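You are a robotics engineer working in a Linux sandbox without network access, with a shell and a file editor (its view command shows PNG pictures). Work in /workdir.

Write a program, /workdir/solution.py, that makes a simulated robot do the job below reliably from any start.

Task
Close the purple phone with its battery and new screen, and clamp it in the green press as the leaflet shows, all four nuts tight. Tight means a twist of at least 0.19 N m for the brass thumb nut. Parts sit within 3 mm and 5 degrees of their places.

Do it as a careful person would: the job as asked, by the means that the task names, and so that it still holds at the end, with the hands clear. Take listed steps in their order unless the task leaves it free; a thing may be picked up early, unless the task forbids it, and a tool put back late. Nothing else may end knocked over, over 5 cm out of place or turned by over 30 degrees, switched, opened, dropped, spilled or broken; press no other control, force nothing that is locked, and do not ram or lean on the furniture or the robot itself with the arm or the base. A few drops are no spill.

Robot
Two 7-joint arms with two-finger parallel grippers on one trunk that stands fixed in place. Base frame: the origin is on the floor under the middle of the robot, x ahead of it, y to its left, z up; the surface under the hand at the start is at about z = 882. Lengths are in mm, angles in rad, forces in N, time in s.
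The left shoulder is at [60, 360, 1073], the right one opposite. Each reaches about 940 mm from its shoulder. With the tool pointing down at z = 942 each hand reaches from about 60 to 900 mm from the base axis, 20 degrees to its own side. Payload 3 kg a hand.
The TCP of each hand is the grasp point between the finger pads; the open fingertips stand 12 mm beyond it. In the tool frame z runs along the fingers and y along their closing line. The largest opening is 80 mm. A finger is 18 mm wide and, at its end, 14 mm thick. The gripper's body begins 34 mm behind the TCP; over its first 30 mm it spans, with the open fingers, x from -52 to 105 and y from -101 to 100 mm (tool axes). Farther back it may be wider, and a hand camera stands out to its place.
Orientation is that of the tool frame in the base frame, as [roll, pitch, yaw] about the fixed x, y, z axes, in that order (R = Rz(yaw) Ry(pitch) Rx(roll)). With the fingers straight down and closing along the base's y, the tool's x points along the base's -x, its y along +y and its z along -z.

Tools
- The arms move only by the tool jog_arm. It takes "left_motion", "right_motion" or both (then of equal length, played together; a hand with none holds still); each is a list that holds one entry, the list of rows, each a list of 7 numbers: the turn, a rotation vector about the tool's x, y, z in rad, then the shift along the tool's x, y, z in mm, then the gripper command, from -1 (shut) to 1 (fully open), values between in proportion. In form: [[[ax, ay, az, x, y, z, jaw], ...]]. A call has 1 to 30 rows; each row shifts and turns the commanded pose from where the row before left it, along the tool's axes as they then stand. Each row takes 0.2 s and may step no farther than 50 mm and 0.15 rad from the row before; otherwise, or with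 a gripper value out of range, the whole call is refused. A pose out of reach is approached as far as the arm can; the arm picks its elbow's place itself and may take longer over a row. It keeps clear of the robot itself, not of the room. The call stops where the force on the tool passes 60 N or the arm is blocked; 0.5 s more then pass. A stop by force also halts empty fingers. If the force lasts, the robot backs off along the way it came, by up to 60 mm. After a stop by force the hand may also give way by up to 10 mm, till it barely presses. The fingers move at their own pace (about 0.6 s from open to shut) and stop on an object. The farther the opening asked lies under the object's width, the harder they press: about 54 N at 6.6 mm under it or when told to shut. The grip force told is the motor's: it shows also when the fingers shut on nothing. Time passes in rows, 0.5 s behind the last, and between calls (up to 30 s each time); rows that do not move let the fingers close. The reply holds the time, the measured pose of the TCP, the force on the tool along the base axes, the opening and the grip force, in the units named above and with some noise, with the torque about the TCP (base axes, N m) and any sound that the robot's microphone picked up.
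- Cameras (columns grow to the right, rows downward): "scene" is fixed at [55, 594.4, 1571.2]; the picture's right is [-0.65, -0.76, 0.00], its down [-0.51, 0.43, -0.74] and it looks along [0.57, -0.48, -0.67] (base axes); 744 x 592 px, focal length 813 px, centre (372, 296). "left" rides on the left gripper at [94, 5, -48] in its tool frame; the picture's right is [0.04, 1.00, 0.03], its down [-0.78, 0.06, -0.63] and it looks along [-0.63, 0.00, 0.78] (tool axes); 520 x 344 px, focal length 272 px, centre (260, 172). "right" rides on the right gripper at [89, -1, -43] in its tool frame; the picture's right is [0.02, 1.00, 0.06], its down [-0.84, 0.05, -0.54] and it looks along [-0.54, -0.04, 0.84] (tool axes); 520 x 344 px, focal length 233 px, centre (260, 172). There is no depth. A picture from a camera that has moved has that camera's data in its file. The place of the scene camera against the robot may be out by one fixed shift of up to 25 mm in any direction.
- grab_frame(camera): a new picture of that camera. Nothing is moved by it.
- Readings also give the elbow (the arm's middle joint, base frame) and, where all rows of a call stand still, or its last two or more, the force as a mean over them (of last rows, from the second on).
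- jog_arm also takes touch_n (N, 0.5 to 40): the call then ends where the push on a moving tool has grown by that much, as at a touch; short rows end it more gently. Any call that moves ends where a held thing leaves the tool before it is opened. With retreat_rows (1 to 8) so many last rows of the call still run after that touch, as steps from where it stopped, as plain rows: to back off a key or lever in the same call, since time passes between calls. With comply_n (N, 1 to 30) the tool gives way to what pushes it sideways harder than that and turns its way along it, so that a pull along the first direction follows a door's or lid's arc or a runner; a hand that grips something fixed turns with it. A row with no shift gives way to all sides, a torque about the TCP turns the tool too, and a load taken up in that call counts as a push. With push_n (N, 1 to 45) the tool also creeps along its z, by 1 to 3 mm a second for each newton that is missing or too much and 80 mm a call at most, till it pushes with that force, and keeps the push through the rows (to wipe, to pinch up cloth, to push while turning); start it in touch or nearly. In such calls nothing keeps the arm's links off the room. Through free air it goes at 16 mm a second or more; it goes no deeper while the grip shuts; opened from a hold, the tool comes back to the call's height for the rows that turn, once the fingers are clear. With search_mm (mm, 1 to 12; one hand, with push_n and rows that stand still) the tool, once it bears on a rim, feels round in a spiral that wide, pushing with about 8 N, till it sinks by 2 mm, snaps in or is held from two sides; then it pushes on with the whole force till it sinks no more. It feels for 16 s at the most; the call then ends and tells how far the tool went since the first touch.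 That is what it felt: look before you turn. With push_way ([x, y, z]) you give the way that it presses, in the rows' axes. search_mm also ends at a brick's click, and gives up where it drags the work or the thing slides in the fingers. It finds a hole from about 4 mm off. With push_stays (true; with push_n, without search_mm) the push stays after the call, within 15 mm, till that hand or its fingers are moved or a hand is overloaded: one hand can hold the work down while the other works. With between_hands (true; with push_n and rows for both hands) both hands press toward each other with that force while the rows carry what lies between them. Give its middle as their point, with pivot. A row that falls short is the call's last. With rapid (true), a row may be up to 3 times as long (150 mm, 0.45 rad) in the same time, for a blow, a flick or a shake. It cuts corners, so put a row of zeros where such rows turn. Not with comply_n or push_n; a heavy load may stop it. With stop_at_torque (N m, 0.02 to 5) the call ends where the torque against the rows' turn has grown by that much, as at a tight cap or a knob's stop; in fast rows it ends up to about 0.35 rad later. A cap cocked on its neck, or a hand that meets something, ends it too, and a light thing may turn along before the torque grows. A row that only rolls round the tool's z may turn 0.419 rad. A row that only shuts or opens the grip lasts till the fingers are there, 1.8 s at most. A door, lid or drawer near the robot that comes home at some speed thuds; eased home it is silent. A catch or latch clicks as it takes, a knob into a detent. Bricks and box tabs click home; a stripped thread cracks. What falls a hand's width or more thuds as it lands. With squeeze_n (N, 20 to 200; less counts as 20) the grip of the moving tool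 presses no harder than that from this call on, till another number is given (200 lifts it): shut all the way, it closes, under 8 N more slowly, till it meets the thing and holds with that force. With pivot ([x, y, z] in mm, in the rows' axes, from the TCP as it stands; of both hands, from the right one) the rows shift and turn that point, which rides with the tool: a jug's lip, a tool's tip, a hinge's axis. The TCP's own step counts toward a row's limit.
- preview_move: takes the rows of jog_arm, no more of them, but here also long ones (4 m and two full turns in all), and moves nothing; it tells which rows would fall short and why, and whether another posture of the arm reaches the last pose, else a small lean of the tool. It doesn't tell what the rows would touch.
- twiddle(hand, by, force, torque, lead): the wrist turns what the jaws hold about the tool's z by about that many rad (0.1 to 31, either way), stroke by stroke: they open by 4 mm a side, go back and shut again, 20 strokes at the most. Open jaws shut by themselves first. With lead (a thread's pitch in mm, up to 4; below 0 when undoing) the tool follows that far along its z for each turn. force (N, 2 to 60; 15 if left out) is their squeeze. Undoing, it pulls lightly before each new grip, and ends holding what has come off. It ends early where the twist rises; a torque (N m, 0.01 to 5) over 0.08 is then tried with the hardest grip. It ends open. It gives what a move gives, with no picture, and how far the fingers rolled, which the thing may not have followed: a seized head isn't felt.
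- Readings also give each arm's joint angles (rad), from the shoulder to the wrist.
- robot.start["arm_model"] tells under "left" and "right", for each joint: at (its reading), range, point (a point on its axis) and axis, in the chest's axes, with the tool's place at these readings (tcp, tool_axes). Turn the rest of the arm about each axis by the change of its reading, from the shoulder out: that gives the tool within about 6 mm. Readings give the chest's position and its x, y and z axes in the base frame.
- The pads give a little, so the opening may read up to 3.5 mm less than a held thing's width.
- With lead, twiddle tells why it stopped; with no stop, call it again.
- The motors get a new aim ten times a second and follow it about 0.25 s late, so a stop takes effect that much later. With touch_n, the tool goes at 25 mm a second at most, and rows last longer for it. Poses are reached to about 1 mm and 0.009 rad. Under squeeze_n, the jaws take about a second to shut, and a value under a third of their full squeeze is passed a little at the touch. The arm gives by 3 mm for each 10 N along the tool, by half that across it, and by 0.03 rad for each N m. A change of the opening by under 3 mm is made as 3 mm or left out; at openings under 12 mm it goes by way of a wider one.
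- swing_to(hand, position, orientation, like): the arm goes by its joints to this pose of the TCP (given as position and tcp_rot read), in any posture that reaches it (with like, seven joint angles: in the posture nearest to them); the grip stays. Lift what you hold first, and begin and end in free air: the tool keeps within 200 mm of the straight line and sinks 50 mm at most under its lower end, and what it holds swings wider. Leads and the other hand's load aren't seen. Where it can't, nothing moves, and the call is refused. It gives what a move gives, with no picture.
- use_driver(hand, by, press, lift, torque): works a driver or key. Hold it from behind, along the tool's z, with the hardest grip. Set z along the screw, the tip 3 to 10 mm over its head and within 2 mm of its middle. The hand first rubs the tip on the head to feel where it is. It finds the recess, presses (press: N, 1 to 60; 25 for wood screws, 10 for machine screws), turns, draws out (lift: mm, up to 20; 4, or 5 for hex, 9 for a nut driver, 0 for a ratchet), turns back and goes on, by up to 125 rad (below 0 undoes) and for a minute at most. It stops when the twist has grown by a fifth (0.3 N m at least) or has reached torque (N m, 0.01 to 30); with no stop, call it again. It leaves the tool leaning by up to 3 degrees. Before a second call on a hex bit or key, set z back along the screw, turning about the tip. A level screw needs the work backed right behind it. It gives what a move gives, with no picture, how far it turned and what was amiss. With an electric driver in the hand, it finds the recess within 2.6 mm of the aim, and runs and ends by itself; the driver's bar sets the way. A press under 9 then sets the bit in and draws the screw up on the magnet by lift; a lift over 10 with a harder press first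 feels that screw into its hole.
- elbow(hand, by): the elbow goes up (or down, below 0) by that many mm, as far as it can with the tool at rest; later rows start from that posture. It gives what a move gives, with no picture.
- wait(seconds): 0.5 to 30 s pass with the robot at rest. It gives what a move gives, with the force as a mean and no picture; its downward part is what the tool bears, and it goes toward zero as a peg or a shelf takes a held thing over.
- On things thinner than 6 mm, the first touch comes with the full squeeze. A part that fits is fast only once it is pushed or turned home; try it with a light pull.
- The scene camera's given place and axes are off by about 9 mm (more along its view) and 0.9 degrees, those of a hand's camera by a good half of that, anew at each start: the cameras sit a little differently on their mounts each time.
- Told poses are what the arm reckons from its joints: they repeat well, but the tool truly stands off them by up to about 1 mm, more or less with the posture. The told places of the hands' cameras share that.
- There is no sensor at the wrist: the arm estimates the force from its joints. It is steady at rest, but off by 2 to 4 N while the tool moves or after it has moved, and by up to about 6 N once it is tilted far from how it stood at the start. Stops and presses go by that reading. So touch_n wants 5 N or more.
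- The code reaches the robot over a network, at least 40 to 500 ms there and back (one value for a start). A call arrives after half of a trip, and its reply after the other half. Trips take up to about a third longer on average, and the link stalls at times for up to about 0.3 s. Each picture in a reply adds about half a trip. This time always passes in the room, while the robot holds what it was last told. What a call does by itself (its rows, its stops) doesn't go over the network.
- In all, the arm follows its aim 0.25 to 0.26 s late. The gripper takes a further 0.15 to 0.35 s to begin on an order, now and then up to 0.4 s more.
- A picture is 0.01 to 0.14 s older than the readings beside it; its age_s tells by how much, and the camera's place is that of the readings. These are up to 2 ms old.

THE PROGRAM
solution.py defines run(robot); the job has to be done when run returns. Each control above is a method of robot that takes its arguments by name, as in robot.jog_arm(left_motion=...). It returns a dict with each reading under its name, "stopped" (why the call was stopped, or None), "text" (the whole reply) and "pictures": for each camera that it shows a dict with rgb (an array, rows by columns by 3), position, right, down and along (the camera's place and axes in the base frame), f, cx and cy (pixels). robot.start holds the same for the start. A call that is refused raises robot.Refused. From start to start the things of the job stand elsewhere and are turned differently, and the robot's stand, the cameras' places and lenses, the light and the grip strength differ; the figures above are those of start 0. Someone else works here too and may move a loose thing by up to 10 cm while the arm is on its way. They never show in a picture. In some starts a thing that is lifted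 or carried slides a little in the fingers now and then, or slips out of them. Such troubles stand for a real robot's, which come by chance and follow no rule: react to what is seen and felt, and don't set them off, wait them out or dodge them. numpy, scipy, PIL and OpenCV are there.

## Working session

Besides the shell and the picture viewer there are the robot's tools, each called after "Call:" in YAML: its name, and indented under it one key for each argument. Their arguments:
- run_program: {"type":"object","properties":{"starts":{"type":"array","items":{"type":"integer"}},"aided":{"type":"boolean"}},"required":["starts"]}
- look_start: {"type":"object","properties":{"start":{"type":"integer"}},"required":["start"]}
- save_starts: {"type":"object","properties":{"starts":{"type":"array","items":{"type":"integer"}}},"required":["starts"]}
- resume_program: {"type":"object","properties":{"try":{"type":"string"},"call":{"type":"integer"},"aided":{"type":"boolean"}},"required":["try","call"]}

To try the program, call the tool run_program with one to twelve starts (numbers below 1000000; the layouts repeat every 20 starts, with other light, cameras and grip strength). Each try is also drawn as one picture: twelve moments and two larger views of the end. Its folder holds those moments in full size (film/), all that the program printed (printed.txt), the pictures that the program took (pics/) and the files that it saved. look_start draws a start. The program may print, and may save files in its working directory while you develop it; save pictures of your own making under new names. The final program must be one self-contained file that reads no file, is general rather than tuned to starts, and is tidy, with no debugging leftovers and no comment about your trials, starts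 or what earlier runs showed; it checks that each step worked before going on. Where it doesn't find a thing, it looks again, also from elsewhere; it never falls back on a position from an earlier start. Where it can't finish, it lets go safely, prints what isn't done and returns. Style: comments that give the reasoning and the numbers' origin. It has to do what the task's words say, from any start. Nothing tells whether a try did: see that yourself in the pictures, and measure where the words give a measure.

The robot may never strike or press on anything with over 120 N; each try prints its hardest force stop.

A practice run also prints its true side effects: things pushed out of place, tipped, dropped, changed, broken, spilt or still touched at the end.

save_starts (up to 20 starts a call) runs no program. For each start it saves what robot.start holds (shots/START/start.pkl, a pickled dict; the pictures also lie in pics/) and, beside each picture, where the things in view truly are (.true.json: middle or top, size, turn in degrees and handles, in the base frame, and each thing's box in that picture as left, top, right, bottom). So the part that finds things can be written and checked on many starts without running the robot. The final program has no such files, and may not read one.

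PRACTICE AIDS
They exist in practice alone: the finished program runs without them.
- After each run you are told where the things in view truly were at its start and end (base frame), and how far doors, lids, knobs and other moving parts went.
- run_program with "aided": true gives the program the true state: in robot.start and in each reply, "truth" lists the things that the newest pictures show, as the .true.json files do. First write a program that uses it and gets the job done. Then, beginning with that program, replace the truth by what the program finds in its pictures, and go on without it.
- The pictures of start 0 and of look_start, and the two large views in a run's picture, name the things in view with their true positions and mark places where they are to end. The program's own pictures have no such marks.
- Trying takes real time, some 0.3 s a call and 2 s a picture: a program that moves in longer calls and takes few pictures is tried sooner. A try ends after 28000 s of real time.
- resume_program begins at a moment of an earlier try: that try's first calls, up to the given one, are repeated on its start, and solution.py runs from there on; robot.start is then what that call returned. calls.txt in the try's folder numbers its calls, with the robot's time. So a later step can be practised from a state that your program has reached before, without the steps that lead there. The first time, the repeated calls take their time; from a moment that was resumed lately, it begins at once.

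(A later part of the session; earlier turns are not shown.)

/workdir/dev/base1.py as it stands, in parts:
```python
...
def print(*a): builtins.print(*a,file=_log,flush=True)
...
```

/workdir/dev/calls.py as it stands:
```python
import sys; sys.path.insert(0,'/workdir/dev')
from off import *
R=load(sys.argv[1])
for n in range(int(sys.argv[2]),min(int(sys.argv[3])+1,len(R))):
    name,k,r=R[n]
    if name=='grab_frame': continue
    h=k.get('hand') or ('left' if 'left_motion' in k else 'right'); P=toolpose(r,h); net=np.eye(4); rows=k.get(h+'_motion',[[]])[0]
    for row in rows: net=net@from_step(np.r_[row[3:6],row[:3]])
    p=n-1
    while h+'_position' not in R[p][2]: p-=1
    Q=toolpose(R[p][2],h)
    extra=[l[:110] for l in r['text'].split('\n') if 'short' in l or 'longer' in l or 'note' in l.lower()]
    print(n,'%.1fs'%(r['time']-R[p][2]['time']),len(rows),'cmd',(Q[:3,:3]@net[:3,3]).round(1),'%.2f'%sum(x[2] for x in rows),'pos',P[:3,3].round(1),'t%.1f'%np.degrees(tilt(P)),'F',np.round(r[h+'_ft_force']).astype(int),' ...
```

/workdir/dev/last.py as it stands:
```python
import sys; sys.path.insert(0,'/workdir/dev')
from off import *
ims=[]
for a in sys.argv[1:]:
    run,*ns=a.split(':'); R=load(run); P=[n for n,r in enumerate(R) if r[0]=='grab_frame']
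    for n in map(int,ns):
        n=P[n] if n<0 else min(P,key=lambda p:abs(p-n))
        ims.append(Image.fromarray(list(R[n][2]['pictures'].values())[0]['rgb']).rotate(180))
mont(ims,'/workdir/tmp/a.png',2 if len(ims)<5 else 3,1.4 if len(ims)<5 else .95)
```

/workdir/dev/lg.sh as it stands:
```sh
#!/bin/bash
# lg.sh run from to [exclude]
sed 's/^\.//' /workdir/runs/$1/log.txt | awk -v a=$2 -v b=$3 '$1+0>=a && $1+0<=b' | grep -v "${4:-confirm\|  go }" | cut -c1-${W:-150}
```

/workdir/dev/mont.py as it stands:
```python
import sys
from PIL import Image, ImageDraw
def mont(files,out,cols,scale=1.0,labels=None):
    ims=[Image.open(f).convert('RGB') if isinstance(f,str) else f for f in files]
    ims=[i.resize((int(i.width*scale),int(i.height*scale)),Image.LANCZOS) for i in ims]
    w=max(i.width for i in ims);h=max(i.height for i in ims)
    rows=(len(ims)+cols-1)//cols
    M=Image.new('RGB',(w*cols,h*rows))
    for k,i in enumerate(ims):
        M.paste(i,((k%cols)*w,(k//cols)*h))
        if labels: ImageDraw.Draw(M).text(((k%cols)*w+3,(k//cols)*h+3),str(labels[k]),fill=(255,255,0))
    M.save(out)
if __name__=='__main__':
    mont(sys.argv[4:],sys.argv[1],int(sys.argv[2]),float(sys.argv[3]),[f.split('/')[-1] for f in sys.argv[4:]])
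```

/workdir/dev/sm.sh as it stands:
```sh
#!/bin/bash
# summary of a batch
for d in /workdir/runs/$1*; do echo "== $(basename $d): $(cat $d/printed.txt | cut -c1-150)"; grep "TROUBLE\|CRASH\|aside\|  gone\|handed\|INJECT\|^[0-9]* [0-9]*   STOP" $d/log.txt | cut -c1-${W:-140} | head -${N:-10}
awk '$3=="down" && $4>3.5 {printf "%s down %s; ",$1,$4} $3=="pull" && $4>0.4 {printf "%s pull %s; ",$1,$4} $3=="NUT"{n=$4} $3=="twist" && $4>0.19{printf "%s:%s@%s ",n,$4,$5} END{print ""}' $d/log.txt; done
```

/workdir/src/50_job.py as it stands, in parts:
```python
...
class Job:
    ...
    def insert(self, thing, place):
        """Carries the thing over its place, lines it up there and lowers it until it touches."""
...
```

Call:
run_program:
  starts: [140,141,144,146,148,150,152,154,156,158]
  aided: true

```text
start 140: the program ran to its end; ended at 1187 s after 628 calls; force stops 0; side effects: none; picture: runs/025_start140/film.png
truly, at the start (base frame, mm): green screen press middle [477.0, 179.0, 912.0], turned 13.0 degrees; red press pad middle [511.0, -37.0, 898.0], turned 13.0 degrees; open purple phone middle [433.0, 294.0, 898.0], turned -4.0 degrees; pouch battery middle [715.0, -52.0, 897.0], turned 172.0 degrees; replacement screen middle [492.0, 45.0, 896.0], turned 13.0 degrees; red press pad middle [724.0, -137.0, 898.0], turned 8.0 degrees; pressure plate middle [693.0, 107.0, 912.0], turned 137.0 degrees; nylon spacer middle [701.0, 339.0, 891.0], turned 62.0 degrees; nylon spacer middle [707.0, 300.0, 891.0], turned 24.0 degrees; nylon spacer middle [728.0, 266.0, 891.0], turned 44.0 degrees; nylon spacer middle [644.0, 336.0, 891.0], turned 97.0 degrees; brass thumb nut middle [671.0, 286.0, 894.0], turned -166.0 degrees; brass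 thumb nut middle [677.0, 234.0, 894.0], turned -53.0 degrees; brass thumb nut middle [598.0, 339.0, 894.0], turned 69.0 degrees; brass thumb nut middle [611.0, 216.0, 894.0], turned 118.0 degrees; phone mat middle [433.0, 294.0, 888.0], turned -94.0 degrees
truly, at the end (base frame, mm): green screen press middle [475.0, 191.0, 912.0], turned 12.0 degrees; pressure plate middle [475.0, 190.0, 935.0], turned -168.0 degrees; nylon spacer middle [414.0, 134.0, 930.0], turned 48.0 degrees; nylon spacer middle [554.0, 163.0, 930.0], turned 65.0 degrees; nylon spacer middle [396.0, 218.0, 930.0], turned 98.0 degrees; brass thumb nut middle [537.0, 248.0, 941.0], turned -25.0 degrees; brass thumb nut middle [555.0, 164.0, 941.0], turned 76.0 degrees; brass thumb nut middle [414.0, 134.0, 941.0], turned 131.0 degrees; brass thumb nut middle [396.0, 218.0, 941.0], turned -23.0 degrees; bath run key middle [617.0, -435.0, 934.0], slid to -0.0 (shut 0.0, open 2.0); corroded circuit board middle [484.0, -238.0, 883.0], turned 119.0 degrees; bath lid middle [704.0, -361.0, 997.0], turned to -0.0 degrees (shut 0.0, open 105.0); corroded circuit board middle [466.0, -159.0, 883.0], turned -71.0 degrees; phone mat middle [433.0, 294.0, 888.0], turned -94.0 degrees; ultrasonic cleaning bath middle [678.0, -364.0, 937.0], turned -82.0 degrees
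truly, parts that move: bath lid turns from 0 (shut) to 105 (open) degrees: -0 at the start, -0 to -0 on the way, -0 at the end; bath run key slides from 0 (shut) to 2 (open) mm: -0 at the start, -0 to -0 on the way, -0 at the end
The phone is closed and clamped, all four nuts are tight.

start 141: the program ran to its end; ended at 843 s after 433 calls; force stops 0; side effects: none; picture: runs/025_start141/film.png
truly, at the start (base frame, mm): green screen press middle [399.0, 92.0, 905.0], turned 3.0 degrees; red press pad middle [430.0, -124.0, 891.0], turned 10.0 degrees; open purple phone middle [347.0, 207.0, 891.0], turned -4.0 degrees; pouch battery middle [615.0, -112.0, 890.0], turned 10.0 degrees; replacement screen middle [414.0, -32.0, 889.0], turned 10.0 degrees; red press pad middle [629.0, -194.0, 891.0], turned 10.0 degrees; pressure plate middle [592.0, 22.0, 904.0], turned -80.0 degrees; nylon spacer middle [597.0, 247.0, 885.0], turned -9.0 degrees; nylon spacer middle [615.0, 187.0, 885.0], turned 4.0 degrees; nylon spacer middle [606.0, 153.0, 885.0], turned -16.0 degrees; nylon spacer middle [545.0, 247.0, 885.0], turned 100.0 degrees; brass thumb nut middle [563.0, 191.0, 888.0], turned 100.0 degrees; brass thumb nut middle [525.0, 139.0, 888.0], turned -110.0 degrees; brass thumb nut middle [510.0, 246.0, 888.0], turned 36.0 degrees; brass thumb nut middle [510.0, 199.0, 888.0], turned 115.0 degrees; bath lid middle [620.0, -437.0, 990.0], turned to -0.0 degrees (shut 0.0, open 105.0)
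truly, at the end (base frame, mm): green screen press middle [397.0, 92.0, 905.0], turned 1.0 degrees; pressure plate middle [397.0, 92.0, 928.0], turned -179.0 degrees; nylon spacer middle [467.0, 136.0, 924.0], turned -20.0 degrees; nylon spacer middle [469.0, 50.0, 924.0], turned 12.0 degrees; brass thumb nut middle [468.0, 136.0, 935.0], turned 164.0 degrees; brass thumb nut middle [469.0, 51.0, 935.0], turned -66.0 degrees; brass thumb nut middle [327.0, 49.0, 934.0], turned -110.0 degrees; brass thumb nut middle [326.0, 133.0, 934.0], turned 39.0 degrees; corroded circuit board middle [392.0, -366.0, 877.0], turned -100.0 degrees; bath lid middle [620.0, -437.0, 990.0], turned to -0.0 degrees (shut 0.0, open 105.0); bath run key middle [536.0, -514.0, 928.0], slid to -0.0 (shut 0.0, open 2.0); corroded circuit board middle [360.0, -259.0, 877.0], turned 144.0 degrees; ultrasonic cleaning bath middle [594.0, -441.0, 931.0], turned -80.0 degrees; phone mat middle [347.0, 207.0, 882.0], turned -94.0 degrees; screen mat middle [422.0, -77.0, 882.0], turned -80.0 degrees
truly, parts that move: bath lid turns from 0 (shut) to 105 (open) degrees: -0 at the start, -0 to -0 on the way, -0 at the end; bath run key slides from 0 (shut) to 2 (open) mm: -0 at the start, -0 to -0 on the way, -0 at the end
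The phone is closed and clamped, all four nuts are tight.

start 144: the program ran to its end; ended at 1086 s after 526 calls; force stops 0; side effects: none; picture: runs/025_start144/film.png
truly, at the start (base frame, mm): green screen press middle [381.0, 130.0, 903.0], turned 5.0 degrees; red press pad middle [426.0, -65.0, 891.0], turned 4.0 degrees; open purple phone middle [355.0, 271.0, 890.0], turned -2.0 degrees; pouch battery middle [607.0, -81.0, 889.0], turned 9.0 degrees; replacement screen middle [421.0, 22.0, 889.0], turned 4.0 degrees; red press pad middle [612.0, -167.0, 890.0], turned 4.0 degrees; pressure plate middle [598.0, 76.0, 903.0], turned 96.0 degrees; nylon spacer middle [627.0, 319.0, 884.0], turned 108.0 degrees; nylon spacer middle [620.0, 256.0, 884.0], turned -56.0 degrees; nylon spacer middle [631.0, 188.0, 884.0], turned 23.0 degrees; nylon spacer middle [598.0, 288.0, 884.0], turned -17.0 degrees; brass thumb nut middle [572.0, 252.0, 887.0], turned 105.0 degrees; brass thumb nut middle [543.0, -71.0, 887.0], turned -145.0 degrees; brass thumb nut middle [522.0, 275.0, 887.0], turned -46.0 degrees; brass thumb nut middle [540.0, 228.0, 887.0], turned 142.0 degrees; phone mat middle [355.0, 271.0, 881.0], turned -92.0 degrees
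truly, at the end (base frame, mm): green screen press middle [380.0, 131.0, 903.0], turned 5.0 degrees; red press pad middle [380.0, 131.0, 891.0], turned 5.0 degrees; pressure plate middle [380.0, 131.0, 925.0], turned 5.0 degrees; nylon spacer middle [443.0, 177.0, 920.0], turned 114.0 degrees; nylon spacer middle [316.0, 85.0, 920.0], turned -52.0 degrees; nylon spacer middle [451.0, 96.0, 920.0], turned 27.0 degrees; nylon spacer middle [308.0, 165.0, 920.0], turned -12.0 degrees; brass thumb nut middle [444.0, 178.0, 931.0], turned 106.0 degrees; brass thumb nut middle [316.0, 85.0, 931.0], turned 148.0 degrees; brass thumb nut middle [451.0, 97.0, 931.0], turned -56.0 degrees; brass thumb nut middle [308.0, 166.0, 931.0], turned 93.0 degrees; bath lid middle [581.0, -398.0, 989.0], turned to -0.0 degrees (shut 0.0, open 105.0); bath run key middle [490.0, -466.0, 927.0], slid to -0.0 (shut 0.0, open 2.0); corroded circuit board middle [352.0, -302.0, 876.0], turned 93.0 degrees; ultrasonic cleaning bath middle [555.0, -399.0, 930.0], turned -86.0 degrees; phone mat middle [355.0, 271.0, 881.0], turned -92.0 degrees
truly, parts that move: bath lid turns from 0 (shut) to 105 (open) degrees: -0 at the start, -0 to -0 on the way, -0 at the end; bath run key slides from 0 (shut) to 2 (open) mm: -0 at the start, -0 to -0 on the way, -0 at the end
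The phone is closed and clamped, all four nuts are tight.

start 146: the program ran to its end; ended at 963 s after 494 calls; force stops 0; side effects: none; picture: runs/025_start146/film.png
truly, at the start (base frame, mm): green screen press middle [369.0, 67.0, 901.0], turned 3.0 degrees; red press pad middle [410.0, -133.0, 887.0], turned 7.0 degrees; open purple phone middle [374.0, 208.0, 888.0], turned 5.0 degrees; pouch battery middle [591.0, -167.0, 886.0], turned 2.0 degrees; replacement screen middle [399.0, -42.0, 885.0], turned 7.0 degrees; red press pad middle [593.0, -251.0, 887.0], turned 2.0 degrees; pressure plate middle [586.0, -31.0, 901.0], turned -88.0 degrees; nylon spacer middle [630.0, 202.0, 881.0], turned 109.0 degrees; nylon spacer middle [604.0, 138.0, 881.0], turned 157.0 degrees; nylon spacer middle [582.0, 166.0, 881.0], turned 36.0 degrees; nylon spacer middle [567.0, 201.0, 881.0], turned 169.0 degrees; brass thumb nut middle [538.0, 88.0, 884.0], turned 167.0 degrees; brass thumb nut middle [514.0, 171.0, 884.0], turned 84.0 degrees; brass thumb nut middle [532.0, 200.0, 884.0], turned -167.0 degrees; brass thumb nut middle [620.0, 98.0, 884.0], turned -124.0 degrees; bath lid middle [543.0, -472.0, 986.0], turned to -0.0 degrees (shut 0.0, open 105.0)
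truly, at the end (base frame, mm): green screen press middle [368.0, 67.0, 901.0], turned 3.0 degrees; pressure plate middle [368.0, 66.0, 923.0], turned -177.0 degrees; nylon spacer middle [435.0, 112.0, 919.0], turned 112.0 degrees; nylon spacer middle [439.0, 29.0, 919.0], turned 170.0 degrees; nylon spacer middle [295.0, 104.0, 918.0], turned 58.0 degrees; nylon spacer middle [300.0, 22.0, 918.0], turned 172.0 degrees; brass thumb nut middle [440.0, 29.0, 929.0], turned -70.0 degrees; brass thumb nut middle [296.0, 105.0, 929.0], turned 60.0 degrees; brass thumb nut middle [300.0, 22.0, 929.0], turned -136.0 degrees; brass thumb nut middle [435.0, 112.0, 929.0], turned 6.0 degrees; bath lid middle [543.0, -472.0, 986.0], turned to -0.0 degrees (shut 0.0, open 105.0); bath run key middle [448.0, -536.0, 924.0], slid to -0.0 (shut 0.0, open 2.0); corroded circuit board middle [356.0, -338.0, 873.0], turned 120.0 degrees; ultrasonic cleaning bath middle [517.0, -473.0, 927.0], turned -89.0 degrees; corroded circuit board middle [338.0, -226.0, 873.0], turned 76.0 degrees; phone mat middle [374.0, 208.0, 878.0], turned -85.0 degrees
truly, parts that move: bath lid turns from 0 (shut) to 105 (open) degrees: -0 at the start, -0 to -0 on the way, -0 at the end; bath run key slides from 0 (shut) to 2 (open) mm: -0 at the start, -0 to -0 on the way, -0 at the end
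The phone is closed and clamped, all four nuts are tight.

start 148: the program ran to its end; ended at 790 s after 442 calls; force stops 0; side effects: none; picture: runs/025_start148/film.png
truly, at the start (base frame, mm): green screen press middle [415.0, 86.0, 900.0], turned 11.0 degrees; red press pad middle [402.0, -140.0, 886.0], turned -14.0 degrees; open purple phone middle [475.0, 213.0, 888.0], turned -7.0 degrees; pouch battery middle [594.0, -189.0, 885.0], turned -164.0 degrees; replacement screen middle [422.0, -58.0, 884.0], turned -14.0 degrees; red press pad middle [583.0, -280.0, 886.0], turned -7.0 degrees; pressure plate middle [612.0, -48.0, 899.0], turned 83.0 degrees; nylon spacer middle [677.0, 167.0, 880.0], turned 145.0 degrees; nylon spacer middle [694.0, 112.0, 880.0], turned 135.0 degrees; nylon spacer middle [524.0, -59.0, 875.0], turned 1.0 degrees; nylon spacer middle [651.0, 185.0, 880.0], turned -78.0 degrees; brass thumb nut middle [634.0, 153.0, 883.0], turned -138.0 degrees; brass thumb nut middle [625.0, 106.0, 883.0], turned -139.0 degrees; brass thumb nut middle [601.0, 193.0, 883.0], turned 28.0 degrees; brass thumb nut middle [585.0, 107.0, 883.0], turned -113.0 degrees; phone mat middle [475.0, 213.0, 878.0], turned -97.0 degrees
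truly, at the end (base frame, mm): green screen press middle [414.0, 87.0, 900.0], turned 11.0 degrees; pressure plate middle [414.0, 87.0, 922.0], turned 11.0 degrees; nylon spacer middle [474.0, 139.0, 917.0], turned 162.0 degrees; nylon spacer middle [355.0, 34.0, 917.0], turned 159.0 degrees; nylon spacer middle [339.0, 114.0, 917.0], turned 12.0 degrees; brass thumb nut middle [473.0, 140.0, 928.0], turned 67.0 degrees; brass thumb nut middle [355.0, 34.0, 928.0], turned 94.0 degrees; brass thumb nut middle [339.0, 114.0, 928.0], turned 124.0 degrees; bath lid middle [506.0, -496.0, 986.0], turned to -0.0 degrees (shut 0.0, open 105.0); bath run key middle [403.0, -545.0, 923.0], slid to -0.0 (shut 0.0, open 2.0); ultrasonic cleaning bath middle [481.0, -492.0, 927.0], turned -97.0 degrees; corroded circuit board middle [336.0, -314.0, 873.0], turned 122.0 degrees; corroded circuit board middle [349.0, -216.0, 873.0], turned 76.0 degrees; phone mat middle [475.0, 213.0, 878.0], turned -97.0 degrees; screen mat middle [413.0, -98.0, 877.0], turned -104.0 degrees
truly, parts that move: bath lid turns from 0 (shut) to 105 (open) degrees: -0 at the start, -0 to -0 on the way, -0 at the end; bath run key slides from 0 (shut) to 2 (open) mm: -0 at the start, -0 to -0 on the way, -0 at the end
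The phone is closed and clamped, all four nuts are tight.

start 150: the program ran to its end; ended at 976 s after 528 calls; force stops 0; side effects: none; picture: runs/025_start150/film.png
truly, at the start (base frame, mm): green screen press middle [371.0, 126.0, 905.0], turned 1.0 degrees; red press pad middle [402.0, -100.0, 891.0], turned 3.0 degrees; open purple phone middle [408.0, 250.0, 893.0], turned 6.0 degrees; pouch battery middle [585.0, -117.0, 891.0], turned -3.0 degrees; replacement screen middle [397.0, -8.0, 889.0], turned 3.0 degrees; red press pad middle [592.0, -202.0, 891.0], turned 3.0 degrees; pressure plate middle [554.0, -9.0, 905.0], turned 6.0 degrees; nylon spacer middle [623.0, 270.0, 885.0], turned 131.0 degrees; nylon spacer middle [518.0, 147.0, 885.0], turned -130.0 degrees; nylon spacer middle [612.0, 172.0, 885.0], turned -9.0 degrees; nylon spacer middle [515.0, 213.0, 885.0], turned 11.0 degrees; brass thumb nut middle [559.0, 203.0, 888.0], turned 59.0 degrees; brass thumb nut middle [567.0, 257.0, 888.0], turned 45.0 degrees; brass thumb nut middle [528.0, 78.0, 888.0], turned -61.0 degrees; brass thumb nut middle [619.0, 115.0, 888.0], turned -8.0 degrees; bath lid middle [553.0, -434.0, 991.0], turned to -0.0 degrees (shut 0.0, open 105.0)
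truly, at the end (base frame, mm): green screen press middle [368.0, 128.0, 905.0], turned -7.0 degrees; pressure plate middle [367.0, 128.0, 929.0], turned -7.0 degrees; nylon spacer middle [442.0, 161.0, 924.0], turned 129.0 degrees; nylon spacer middle [431.0, 78.0, 924.0], turned -32.0 degrees; brass thumb nut middle [432.0, 78.0, 935.0], turned -136.0 degrees; brass thumb nut middle [442.0, 160.0, 935.0], turned 76.0 degrees; bath lid middle [553.0, -434.0, 991.0], turned to -0.0 degrees (shut 0.0, open 105.0); bath run key middle [461.0, -500.0, 928.0], slid to -0.0 (shut 0.0, open 2.0); ultrasonic cleaning bath middle [528.0, -435.0, 931.0], turned -87.0 degrees; corroded circuit board middle [368.0, -284.0, 878.0], turned 100.0 degrees; corroded circuit board middle [363.0, -191.0, 878.0], turned 90.0 degrees; phone mat middle [408.0, 250.0, 883.0], turned -84.0 degrees
truly, parts that move: bath lid turns from 0 (shut) to 105 (open) degrees: -0 at the start, -0 to -0 on the way, -0 at the end; bath run key slides from 0 (shut) to 2 (open) mm: -0 at the start, -0 to -0 on the way, -0 at the end
The phone is closed and clamped, all four nuts are tight.

start 152: the program ran to its end; ended at 303 s after 200 calls; force stops 0; side effects: none; picture: runs/025_start152/film.png
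truly, at the start (base frame, mm): green screen press middle [421.0, 155.0, 899.0], turned -10.0 degrees; red press pad middle [407.0, -63.0, 885.0], turned -5.0 degrees; open purple phone middle [442.0, 298.0, 887.0], turned 1.0 degrees; pouch battery middle [587.0, -91.0, 885.0], turned -178.0 degrees; replacement screen middle [414.0, 25.0, 884.0], turned -5.0 degrees; red press pad middle [572.0, -181.0, 886.0], turned -6.0 degrees; pressure plate middle [602.0, 70.0, 899.0], turned -43.0 degrees; nylon spacer middle [662.0, 283.0, 880.0], turned 87.0 degrees; nylon spacer middle [666.0, 246.0, 880.0], turned 96.0 degrees; nylon spacer middle [591.0, 195.0, 880.0], turned -55.0 degrees; nylon spacer middle [606.0, 280.0, 880.0], turned 109.0 degrees; brass thumb nut middle [559.0, 251.0, 883.0], turned -82.0 degrees; brass thumb nut middle [556.0, 182.0, 883.0], turned -165.0 degrees; brass thumb nut middle [561.0, 310.0, 883.0], turned 133.0 degrees; brass thumb nut middle [647.0, 161.0, 883.0], turned -76.0 degrees; phone mat middle [442.0, 298.0, 877.0], turned -89.0 degrees
truly, at the end (base frame, mm): green screen press middle [421.0, 155.0, 899.0], turned -10.0 degrees; red press pad middle [421.0, 155.0, 887.0], turned -9.0 degrees; open purple phone middle [409.0, 154.0, 901.0], turned -4.0 degrees; pouch battery middle [419.0, 153.0, 901.0], turned -4.0 degrees; replacement screen middle [414.0, 25.0, 884.0], turned -5.0 degrees; red press pad middle [572.0, -181.0, 886.0], turned -6.0 degrees; pressure plate middle [602.0, 70.0, 899.0], turned -43.0 degrees; nylon spacer middle [662.0, 283.0, 880.0], turned 87.0 degrees; nylon spacer middle [666.0, 246.0, 880.0], turned 96.0 degrees; nylon spacer middle [591.0, 195.0, 880.0], turned -55.0 degrees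; nylon spacer middle [606.0, 280.0, 880.0], turned 109.0 degrees; brass thumb nut middle [559.0, 251.0, 883.0], turned -82.0 degrees; brass thumb nut middle [556.0, 182.0, 883.0], turned -165.0 degrees; brass thumb nut middle [561.0, 310.0, 883.0], turned 133.0 degrees; brass thumb nut middle [647.0, 161.0, 883.0], turned -76.0 degrees; bath lid middle [524.0, -407.0, 985.0], turned to -0.0 degrees (shut 0.0, open 105.0)
truly, parts that move: bath lid turns from 0 (shut) to 105 (open) degrees: -0 at the start, -0 to -0 on the way, -0 at the end
Not done, the phone is not clamped: a battery could not be put in: the fingers met something beside the battery.

start 154: the program ran to its end; ended at 951 s after 538 calls; force stops 0; side effects: none; picture: runs/025_start154/film.png
truly, at the start (base frame, mm): green screen press middle [423.0, 185.0, 901.0], turned 11.0 degrees; red press pad middle [456.0, -27.0, 889.0], turned 20.0 degrees; open purple phone middle [404.0, 290.0, 890.0], turned 9.0 degrees; pouch battery middle [681.0, -21.0, 888.0], turned -147.0 degrees; replacement screen middle [425.0, 59.0, 887.0], turned 20.0 degrees; red press pad middle [707.0, -105.0, 889.0], turned 15.0 degrees; pressure plate middle [639.0, 129.0, 902.0], turned -91.0 degrees; nylon spacer middle [648.0, 346.0, 883.0], turned -71.0 degrees; nylon spacer middle [663.0, 308.0, 883.0], turned -66.0 degrees; nylon spacer middle [643.0, 283.0, 883.0], turned 129.0 degrees; nylon spacer middle [619.0, 244.0, 883.0], turned 7.0 degrees; brass thumb nut middle [602.0, 310.0, 885.0], turned -66.0 degrees; brass thumb nut middle [559.0, 237.0, 885.0], turned 58.0 degrees; brass thumb nut middle [520.0, 334.0, 885.0], turned -112.0 degrees; brass thumb nut middle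 [568.0, 277.0, 885.0], turned 146.0 degrees; phone mat middle [404.0, 290.0, 880.0], turned -81.0 degrees
truly, at the end (base frame, mm): green screen press middle [421.0, 186.0, 901.0], turned 9.0 degrees; pressure plate middle [421.0, 185.0, 923.0], turned 10.0 degrees; nylon spacer middle [362.0, 135.0, 919.0], turned -77.0 degrees; nylon spacer middle [494.0, 157.0, 919.0], turned 129.0 degrees; nylon spacer middle [349.0, 214.0, 918.0], turned 6.0 degrees; brass thumb nut middle [481.0, 237.0, 929.0], turned -70.0 degrees; brass thumb nut middle [494.0, 158.0, 929.0], turned 114.0 degrees; brass thumb nut middle [348.0, 215.0, 929.0], turned -165.0 degrees; brass thumb nut middle [361.0, 136.0, 929.0], turned 85.0 degrees; corroded circuit board middle [510.0, -251.0, 875.0], turned 164.0 degrees; bath run key middle [639.0, -418.0, 925.0], slid to -0.0 (shut 0.0, open 2.0); bath lid middle [716.0, -333.0, 988.0], turned to -0.0 degrees (shut 0.0, open 105.0); corroded circuit board middle [455.0, -152.0, 875.0], turned 87.0 degrees; phone mat middle [404.0, 290.0, 880.0], turned -81.0 degrees; ultrasonic cleaning bath middle [691.0, -340.0, 929.0], turned -75.0 degrees
truly, parts that move: bath lid turns from 0 (shut) to 105 (open) degrees: -0 at the start, -0 to -0 on the way, -0 at the end; bath run key slides from 0 (shut) to 2 (open) mm: -0 at the start, -0 to -0 on the way, -0 at the end
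The phone is closed and clamped, all four nuts are tight.

start 156: the program ran to its end; ended at 1144 s after 601 calls; force stops 0; side effects: none; picture: runs/025_start156/film.png
truly, at the start (base frame, mm): green screen press middle [340.0, 151.0, 914.0], turned 14.0 degrees; red press pad middle [404.0, -81.0, 900.0], turned 15.0 degrees; open purple phone middle [332.0, 269.0, 900.0], turned 8.0 degrees; pouch battery middle [588.0, -44.0, 898.0], turned 14.0 degrees; replacement screen middle [381.0, 6.0, 898.0], turned 15.0 degrees; red press pad middle [608.0, -125.0, 899.0], turned 14.0 degrees; pressure plate middle [554.0, 88.0, 913.0], turned -76.0 degrees; nylon spacer middle [540.0, 308.0, 893.0], turned 51.0 degrees; nylon spacer middle [563.0, 274.0, 893.0], turned 16.0 degrees; nylon spacer middle [466.0, 212.0, 893.0], turned 23.0 degrees; nylon spacer middle [475.0, 311.0, 893.0], turned -83.0 degrees; brass thumb nut middle [512.0, 254.0, 896.0], turned 104.0 degrees; brass thumb nut middle [524.0, 206.0, 896.0], turned 104.0 degrees; brass thumb nut middle [555.0, 237.0, 896.0], turned -156.0 degrees; brass thumb nut middle [456.0, 257.0, 896.0], turned 168.0 degrees; phone mat middle [332.0, 269.0, 890.0], turned -82.0 degrees
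truly, at the end (base frame, mm): green screen press middle [334.0, 130.0, 914.0], turned -20.0 degrees; red press pad middle [334.0, 130.0, 901.0], turned -20.0 degrees; pressure plate middle [334.0, 130.0, 937.0], turned 159.0 degrees; nylon spacer middle [415.0, 145.0, 932.0], turned 22.0 degrees; nylon spacer middle [251.0, 115.0, 932.0], turned -35.0 degrees; nylon spacer middle [282.0, 195.0, 932.0], turned 134.0 degrees; nylon spacer middle [386.0, 65.0, 932.0], turned -124.0 degrees; brass thumb nut middle [252.0, 115.0, 943.0], turned -130.0 degrees; brass thumb nut middle [386.0, 65.0, 943.0], turned -77.0 degrees; brass thumb nut middle [416.0, 145.0, 943.0], turned -165.0 degrees; brass thumb nut middle [281.0, 195.0, 943.0], turned -23.0 degrees; bath lid middle [619.0, -367.0, 999.0], turned to -0.0 degrees (shut 0.0, open 105.0); bath run key middle [541.0, -451.0, 936.0], slid to -0.0 (shut 0.0, open 2.0); corroded circuit board middle [389.0, -303.0, 885.0], turned 160.0 degrees; ultrasonic cleaning bath middle [594.0, -374.0, 939.0], turned -76.0 degrees; corroded circuit board middle [401.0, -193.0, 885.0], turned 167.0 degrees
truly, parts that move: bath lid turns from 0 (shut) to 105 (open) degrees: -0 at the start, -0 to -0 on the way, -0 at the end; bath run key slides from 0 (shut) to 2 (open) mm: -0 at the start, -0 to -0 on the way, -0 at the end
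The phone is closed and clamped, all four nuts are tight.

start 158: the program ran to its end; ended at 1267 s after 643 calls; force stops 0; side effects: none; picture: runs/025_start158/film.png
truly, at the start (base frame, mm): green screen press middle [360.0, 277.0, 912.0], turned 13.0 degrees; red press pad middle [378.0, 70.0, 898.0], turned 13.0 degrees; open purple phone middle [336.0, 386.0, 900.0], turned 16.0 degrees; pouch battery middle [592.0, 65.0, 897.0], turned 160.0 degrees; replacement screen middle [358.0, 155.0, 897.0], turned 13.0 degrees; red press pad middle [614.0, -25.0, 898.0], turned 12.0 degrees; pressure plate middle [534.0, 229.0, 911.0], turned -69.0 degrees; nylon spacer middle [548.0, 435.0, 893.0], turned 93.0 degrees; nylon spacer middle [589.0, 394.0, 893.0], turned -109.0 degrees; nylon spacer middle [455.0, 391.0, 893.0], turned 93.0 degrees; nylon spacer middle [504.0, 445.0, 893.0], turned 9.0 degrees; brass thumb nut middle [526.0, 359.0, 896.0], turned -159.0 degrees; brass thumb nut middle [598.0, 334.0, 896.0], turned 73.0 degrees; brass thumb nut middle [477.0, 421.0, 896.0], turned 152.0 degrees; brass thumb nut middle [473.0, 321.0, 896.0], turned 157.0 degrees; phone mat middle [336.0, 386.0, 890.0], turned -74.0 degrees
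truly, at the end (base frame, mm): green screen press middle [358.0, 276.0, 912.0], turned 12.0 degrees; pressure plate middle [359.0, 276.0, 934.0], turned 12.0 degrees; nylon spacer middle [415.0, 329.0, 929.0], turned -107.0 degrees; nylon spacer middle [432.0, 252.0, 929.0], turned 12.0 degrees; brass thumb nut middle [432.0, 251.0, 939.0], turned 15.0 degrees; brass thumb nut middle [415.0, 329.0, 939.0], turned -123.0 degrees; brass thumb nut middle [302.0, 222.0, 939.0], turned -122.0 degrees; brass thumb nut middle [284.0, 300.0, 939.0], turned 84.0 degrees; bath run key middle [546.0, -324.0, 936.0], slid to -0.0 (shut 0.0, open 2.0); bath lid middle [626.0, -243.0, 999.0], turned to -0.0 degrees (shut 0.0, open 105.0); ultrasonic cleaning bath middle [601.0, -249.0, 940.0], turned -77.0 degrees; corroded circuit board middle [384.0, -150.0, 886.0], turned 96.0 degrees; steel drying tray middle [515.0, -575.0, 892.0], turned 103.0 degrees; phone mat middle [336.0, 386.0, 890.0], turned -74.0 degrees; corroded circuit board middle [372.0, -82.0, 886.0], turned 136.0 degrees
truly, parts that move: bath lid turns from 0 (shut) to 105 (open) degrees: -0 at the start, -0 to -0 on the way, -0 at the end; bath run key slides from 0 (shut) to 2 (open) mm: -0 at the start, -0 to -0 on the way, -0 at the end
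The phone is closed and clamped, all four nuts are tight.
```

```bash
cd /workdir; N=7 W=110 dev/sm.sh 025 | sed 's/The phone is closed.*/ok/' | cut -c1-260; python dev/tq.py 025 | cut -c1-32 | tr '\n' ' '
```

```text
== 025_start140: ok
76 108   STOP stopped in row 9 (right hand): the held thing left the tool; the commanded pose is now the measu
76 108 TROUBLE the right arm did not get where it was sent (stopped in row 9 (right hand): the held thing left
0:0.30@5.93 0:0.34@5.94 1:0.23@5.69 1:0.33@5.76 3:0.25@5.77 3:0.37@5.80 3:0.59@5.86 0:0.70@5.95 1:0.35@5.79 1:0.44@5.80 2:0.95@6.01 
== 025_start141: ok
0:0.67@4.61 1:0.32@4.55 1:0.42@4.56 2:0.30@4.56 2:0.78@4.63 3:0.48@4.04 
== 025_start144: ok
44 74   STOP stopped in row 4 (right hand): the held thing left the tool; the commanded pose is now the measur
44 74 TROUBLE the right arm did not get where it was sent (stopped in row 4 (right hand): the held thing left 
244 424   STOP stopped in row 3 (left hand): the held thing left the tool; the commanded pose is now the measu
244 424 TROUBLE the left arm did not get where it was sent (stopped in row 3 (left hand): the held thing left 
0:0.56@5.26 1:0.62@5.14 2:0.42@5.28 3:0.27@5.20 3:0.45@5.21 2:0.66@5.29 
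== 025_start146: ok
108 175   STOP stopped in row 19 (right hand): the held thing left the tool; the commanded pose is now the mea
108 175 TROUBLE the right arm did not get where it was sent (stopped in row 19 (right hand): the held thing le
110 182   aside <409.5 -132.5 895.7 h6.5 t0.1> -2.17 TRUE 410 -133 882 h7 t0
0:0.33@5.03 1:0.35@4.77 1:0.61@4.78 2:0.41@5.06 3:0.34@4.83 3:0.37@4.84 0:0.89@5.04 2:0.94@5.06 3:0.60@4.85 
== 025_start148: ok
0:0.49@4.62 1:0.73@4.53 2:0.30@4.93 3:0.44@4.57 2:0.49@4.94 
== 025_start150: ok
177 269 TROUBLE the spacer does not go in
179 276   aside <402.3 -99.8 901.5 h1.9 t0.1> 0.17 TRUE 302 166 921 h11 t0
164 down 14.71; 168 down 14.78; 172 down 14.94; 176 down 14.02; 195 down 14.31; 0:0.31@4.91 1:0.45@4.71 3:0.20@4.90 0:0.70@5.09 1:0.60@4.72 2:0.49@5.36 3:0.28@4.91 3:0.59@4.92 
== 025_start152: Not done, the phone is not clamped: a battery could not be put in: the fingers met something beside the battery.
62 96   STOP stopped in row 4 (left hand): the held thing left the tool; the commanded pose is now the measure
62 96 TROUBLE the left arm did not get where it was sent (stopped in row 4 (left hand): the held thing left th
127 200 TROUBLE the fingers met something beside the battery
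135 211 TROUBLE the fingers met something beside the battery
143 222 TROUBLE the fingers met something beside the battery
151 231 TROUBLE the fingers met something beside the battery
160 243 TROUBLE the battery is not between the fingers

== 025_start154: ok
188 268 TROUBLE the spacer is not where it was
0:0.37@5.33 0:0.49@5.34 1:0.39@5.15 2:0.24@5.35 2:0.47@5.36 3:0.24@5.13 3:0.47@5.23 1:0.28@5.17 1:0.22@5.18 1:0.48@5.19 2:0.66@5.37 
== 025_start156: ok
76 111   STOP stopped in row 6 (right hand): the held thing left the tool; the commanded pose is now the measu
76 111 TROUBLE the right arm did not get where it was sent (stopped in row 6 (right hand): the held thing left
0:0.20@5.11 0:0.31@5.12 0:0.34@5.14 1:0.46@4.94 2:0.24@5.64 3:0.44@5.13 0:0.36@5.15 0:0.42@5.26 1:0.33@4.96 1:0.38@4.97 1:0.43@4.98 2:0.37@5.68 2:0.38@5.70 2:0.35@5.71 3:0.40@5.14 2:0.43@5.73 
== 025_start158: ok
148 228   aside <377.9 70.0 907.7 h13.0 t0.1> 0.82 TRUE 504 445 889 h9 t0
0:0.37@5.86 0:0.41@5.91 1:0.38@5.70 1:0.28@5.72 1:0.47@5.73 2:0.36@5.94 2:0.22@5.96 3:0.26@5.77 3:0.43@5.78 0:0.54@5.92 1:0.40@5.74 2:0.61@5.97 
025_start140 [-2. 12. -1.] 0.30  025_start141 [-2.  0. -2.] -0.15 025_start144 [-1.  1.  0.] 0.56[ 025_start146 [-1.  0.  0.] 0.01[ 025_start148 [-1.  1.  0.] 0.49  025_start150 [-3.  2. -8.] 0.31  025_start154 [-2.  1. -2.] 0.37  025_start156 [ -6. -21. -34.] 0. 025_start158 [-2. -1. -1.] 0.37  
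```

```bash
cd /workdir && W=160 dev/lg.sh 025_start152 66 135 "confirm\|  go \|swing\|press\|  off\|STOP"
```

```text
66 100   inspect 0.28 [0.00 0.95] [-1.4 1.4 -1.0 -6.0 30.8 -5.8] TRUE 442 298 883 h0 t0
68 102   inspect 0.34 [0.00 0.00] [3.5 -0.3 -8.0 13.3 -9.9 7.1] TRUE 442 298 883 h0 t0
70 106   inspect 0.38 [0.00 0.49] [-0.0 -0.4 -6.1 1.4 -5.0 3.8] TRUE 442 298 883 h0 t0
70 106 ADD phone
74 110   found phone <441.7 297.3 883.9 h0.2 t0.0> TRUE 442 298 883 h0 t0
76 112   grasp <442.0 297.3 896.8 h0.3 t0.0> clear 9.02 room 212.63 merit 9.82
78 114   lies [0.82, 0.67] <442.0 296.8 883.6 h0.3 t0.0> TRUE 442 298 883 h0 t0
79 117   short 0.31 [-0.4 -0.0 -0.3 0.9 -2.4 -0.4] [0.2 0.3 0.7]
80 119   gripped 55.60 56.06 24.20
83 124   held 0.83 [-0.2 0.0 0.0 0.1 -0.4 0.7] 55.60 24.20 TRUE 420 155 963 h-9 t0
85 126   held 0.86 [0.1 -0.1 0.0 0.1 1.3 0.0] 55.60 24.10 TRUE 421 155 909 h-9 t0
86 129   down 0.06 [-0.9 -0.1 -0.1 3.9 1.4 -2.2] [-3.3 0.7 6.2] 55.60
90 134   inspect 0.87 [0.92 1.00] [0.4 -0.1 0.0 -3.0 0.5 3.0] TRUE 421 155 890 h-9 t0
90 134 ADD battery
92 137   grasp <585.6 -92.2 895.6 h1.4 t0.0> clear 15.04 room 47.26 merit 9.80
94 139   lies [0.93, 0.95] <585.8 -92.3 882.9 h-178.6 t0.0> TRUE 587 -91 883 h-178 t0
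95 141   short 0.61 [-0.6 -0.1 -0.6 1.9 2.8 1.2] [0.8 1.6 0.5]
96 143   gripped 46.60 47.51 19.00
99 151   held 0.82 [-0.4 0.9 0.0 -0.4 3.3 -0.5] 46.60 18.20 TRUE 431 153 963 h-9 t0
99 151   host 0.86 [-0.0 -0.0 19.0 0.0 -0.0 2.3] TRUE 421 155 890 h-9 t0
101 153   held 0.93 [-0.3 -0.5 0.0 -0.5 2.8 -1.7] 46.60 18.40 TRUE 431 153 902 h-10 t0
101 153   host 0.74 [-0.1 0.1 19.0 0.0 -0.0 4.2] TRUE 421 155 890 h-9 t0
102 155   down 0.15 [-0.3 -0.2 -0.2 -1.9 -4.0 1.7] [-0.2 -1.3 4.4] 46.60
106 164   inspect 0.38 [0.69 1.00] [1.3 1.0 8.4 -3.6 -20.7 -12.3] TRUE 430 153 906 h-3 t0
108 166   inspect 0.65 [0.73 1.00] [1.8 1.9 9.8 -39.9 -29.4 75.5] TRUE 430 153 906 h-3 t0
110 169   inspect 0.44 [0.88 1.00] [0.9 -1.7 8.6 11.0 -11.0 -15.4] TRUE 430 153 906 h-3 t0
110 169 ADD battery
122 185   fallen battery 0.92 <429.8 153.1 905.8 h-2.7 t0.0> TRUE 430 153 906 h-3 t0
122 185   fallen battery 0 <655.3 61.9 889.4 h-133.1 t0.0> TRUE 430 153 906 h-3 t0
122 185   fallen battery 0.68 <428.5 152.3 909.1 h-2.9 t0.0> TRUE 430 153 906 h-3 t0
122 185   fallen battery 0 <457.6 -254.0 889.4 h82.5 t0.0> TRUE 430 153 906 h-3 t0
122 185   fallen battery 0 <558.5 105.2 904.4 h116.9 t0.0> TRUE 430 153 906 h-3 t0
124 194   grasp <429.7 152.6 919.0 h-2.8 t0.1> clear 9.08 room 221.33 merit 9.88
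126 197   lies [0.99, 0.99] <429.9 152.6 906.2 h-2.8 t0.1> TRUE 430 153 906 h-3 t0
127 200   short 3.02 [-0.1 -0.3 -3.0 1.2 2.5 -0.4] [-0.7 -0.1 1.4]
127 200 TROUBLE the fingers met something beside the battery
130 202 ADD battery
132 204   grasp <429.8 152.5 918.7 h-92.8 t0.1> clear 7.42 room 175.11 merit 8.55
134 207   lies [0.99, 0.91] <429.5 152.1 906.1 h-2.8 t0.1> TRUE 430 153 906 h-3 t0
135 211   short 2.25 [0.3 0.4 -2.3 -0.6 0.8 -3.5] [0.7 0.1 1.4]
135 211 TROUBLE the fingers met something beside the battery
```

```bash
cd /workdir && python dev/calls.py 025_start152 95 106 | cut -c1-160; cat > dev/t36.py <<'E'
import sys,glob,pickle,numpy as np,os
def load(d):
    f=open(d+'/rec.pkl','rb');R=[]
    while len(R)<220:
        try:R.append(pickle.load(f))
        except EOFError:break
    return R
for d in sorted(glob.glob('runs/01[3-9]*')+glob.glob('runs/02[3-9]*')):
    if not os.path.exists(d+'/rec.pkl'): continue
    cur=None
    for l in open(d+'/log.txt'):
        x=l.lstrip('.').split()
        if len(x)>3 and x[2]=='ADD': cur=x[3]
        if len(x)>3 and x[2]=='gripped': span=x[4]
        if len(x)>3 and x[2]=='down' and cur=='battery':
            R=load(d);n=int(x[0]);k=R[n][1];h='left' if 'left_motion' in k else 'right'
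            def tr(m,nm):
                t=[t for t in R[m][2]['truth'] if t['name'].endswith(nm)][0];return np.r_[t['centre'],t['yaw']]
            try: print(d[5:8],d[-3:],h[0],span,x[3],'w',[R[m][2][h+'_gripper_width'] for m in(n,n+1,n+2)],'ph',(tr(n+1,'phone')-tr(n,'phone')).astype(int),(tr(n+2,'phone')-tr(n+1,'phone')).astype(int))
            except IndexError: pass
            break
E
python dev/t36.py | awk '{s=$0; gsub(/[][,]/,""); if ($4>53 || $2=="152" || $11*$11+$12*$12+$13*$13+$14*$14+$15*$15+$16*$16+$17*$17+$18*$18>1) print s; n++} END{print n" in all"}'; python - <<'E'
import sys; sys.path.insert(0,'dev')
from off import *
R=load('025_start152')
for n in range(101,107): print(n,[(t['name'][-5:],t['centre'],t['yaw'],t['tilt'],t['foot_top_z']) for t in R[n][2]['truth'] if t['name'].endswith(('phone','battery'))])
E
rm -f tmp/a.png; python dev/last.py 025_start152:101:106
```

```text
95 2.7s 8 cmd [  0.4  -0.2 -37.4] -0.00 pos [586.4 -92.4 896.5] t0.1 F [1 2 0] Tz -0.05 w 56.3 
96 1.7s 1 cmd [ 0.  0. -0.] 0.00 pos [586.4 -92.4 896.8] t0.1 F [1 2 0] Tz -0.04 w 46.6 
97 1.2s 3 cmd [ 0.  0. 10.] 0.00 pos [586.1 -92.  906.5] t0.1 F [ 1  0 -1] Tz -0.3 w 46.6 
98 6.8s 30 cmd [-156.4  245.1   70.8] 3.34 pos [429.4 152.3 977.1] t0.5 F [0 0 0] Tz -0.17 w 46.6 
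100 2.1s 5 cmd [ -0.   -0.2 -60.9] -0.00 pos [429.9 152.4 916. ] t0.6 F [0 1 2] Tz 0.08 w 46.6 
102 2.0s 5 cmd [-0.1  0.3 -8.4] -0.00 pos [429.3 152.8 909.8] t0.5 F [ 0 -1  4] Tz -0.3 w 46.6 
103 1.6s 1 cmd [-0.  0. -0.] -0.00 pos [429.  153.  907.8] t0.6 F [ 1 -1  0] Tz 0.02 w 55.0 
104 1.3s 3 cmd [ 0.   0.1 67.8] -0.00 pos [428.7 152.7 976.1] t0.6 F [ 1  1 -1] Tz -0.2 w 55.0 
105 5.5s 24 cmd [-20.1   3.9  31.3] -3.14 pos [ 409.4  156.5 1008. ] t0.2 F [1 1 0] Tz -0.16 w 80.0 
014 102 r 60.68 -0.38 w [59.4, 68.4, 68.4] ph [0 0 0 0] [0 0 0 0]
018 122 r 60.35 -0.88 w [59.5, 68.2, 68.6] ph [0 0 0 0] [0 0 0 0]
019 122 r 60.47 -0.50 w [59.5, 68.2, 68.6] ph [-2  0  0  0] [0 0 0 0]
023 125 r 60.59 -0.43 w [59.5, 68.6, 68.6] ph [0 0 0 0] [0 0 0 0]
024 142 r 60.46 -1.28 w [59.7, 68.3, 68.6] ph [0 0 0 0] [0 0 0 0]
025 148 r 47.45 0.55 w [46.6, 55.6, 55.6] ph [1 1 0 0] [0 0 0 0]
025 152 l 47.51 0.15 w [46.6, 55.0, 55.0] ph [-1  0  0 -1] [ 0  0 68  0]
52 in all
101 [('phone', [421.0, 155.0, 894.0], -9.0, 0, [890.0, 897.0]), ('ttery', [431.0, 153.0, 904.0], -10.0, 0, [902.0, 907.0])]
102 [('phone', [421.0, 155.0, 894.0], -9.0, 0, [890.0, 898.0]), ('ttery', [431.0, 153.0, 898.0], -9.0, 0, [896.0, 900.0])]
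103 [('phone', [420.0, 155.0, 894.0], -10.0, 0, [890.0, 898.0]), ('ttery', [431.0, 154.0, 895.0], -10.0, 0, [893.0, 897.0])]
104 [('phone', [420.0, 155.0, 962.0], -10.0, 0, [958.0, 966.0]), ('ttery', [430.0, 153.0, 963.0], -10.0, 0, [961.0, 965.0])]
105 [('phone', [420.0, 153.0, 907.0], -3.0, 0, [903.0, 911.0]), ('ttery', [430.0, 153.0, 908.0], -3.0, 0, [906.0, 910.0])]
106 [('phone', [420.0, 153.0, 907.0], -3.0, 0, [903.0, 911.0]), ('ttery', [430.0, 153.0, 908.0], -3.0, 0, [906.0, 910.0])]
```

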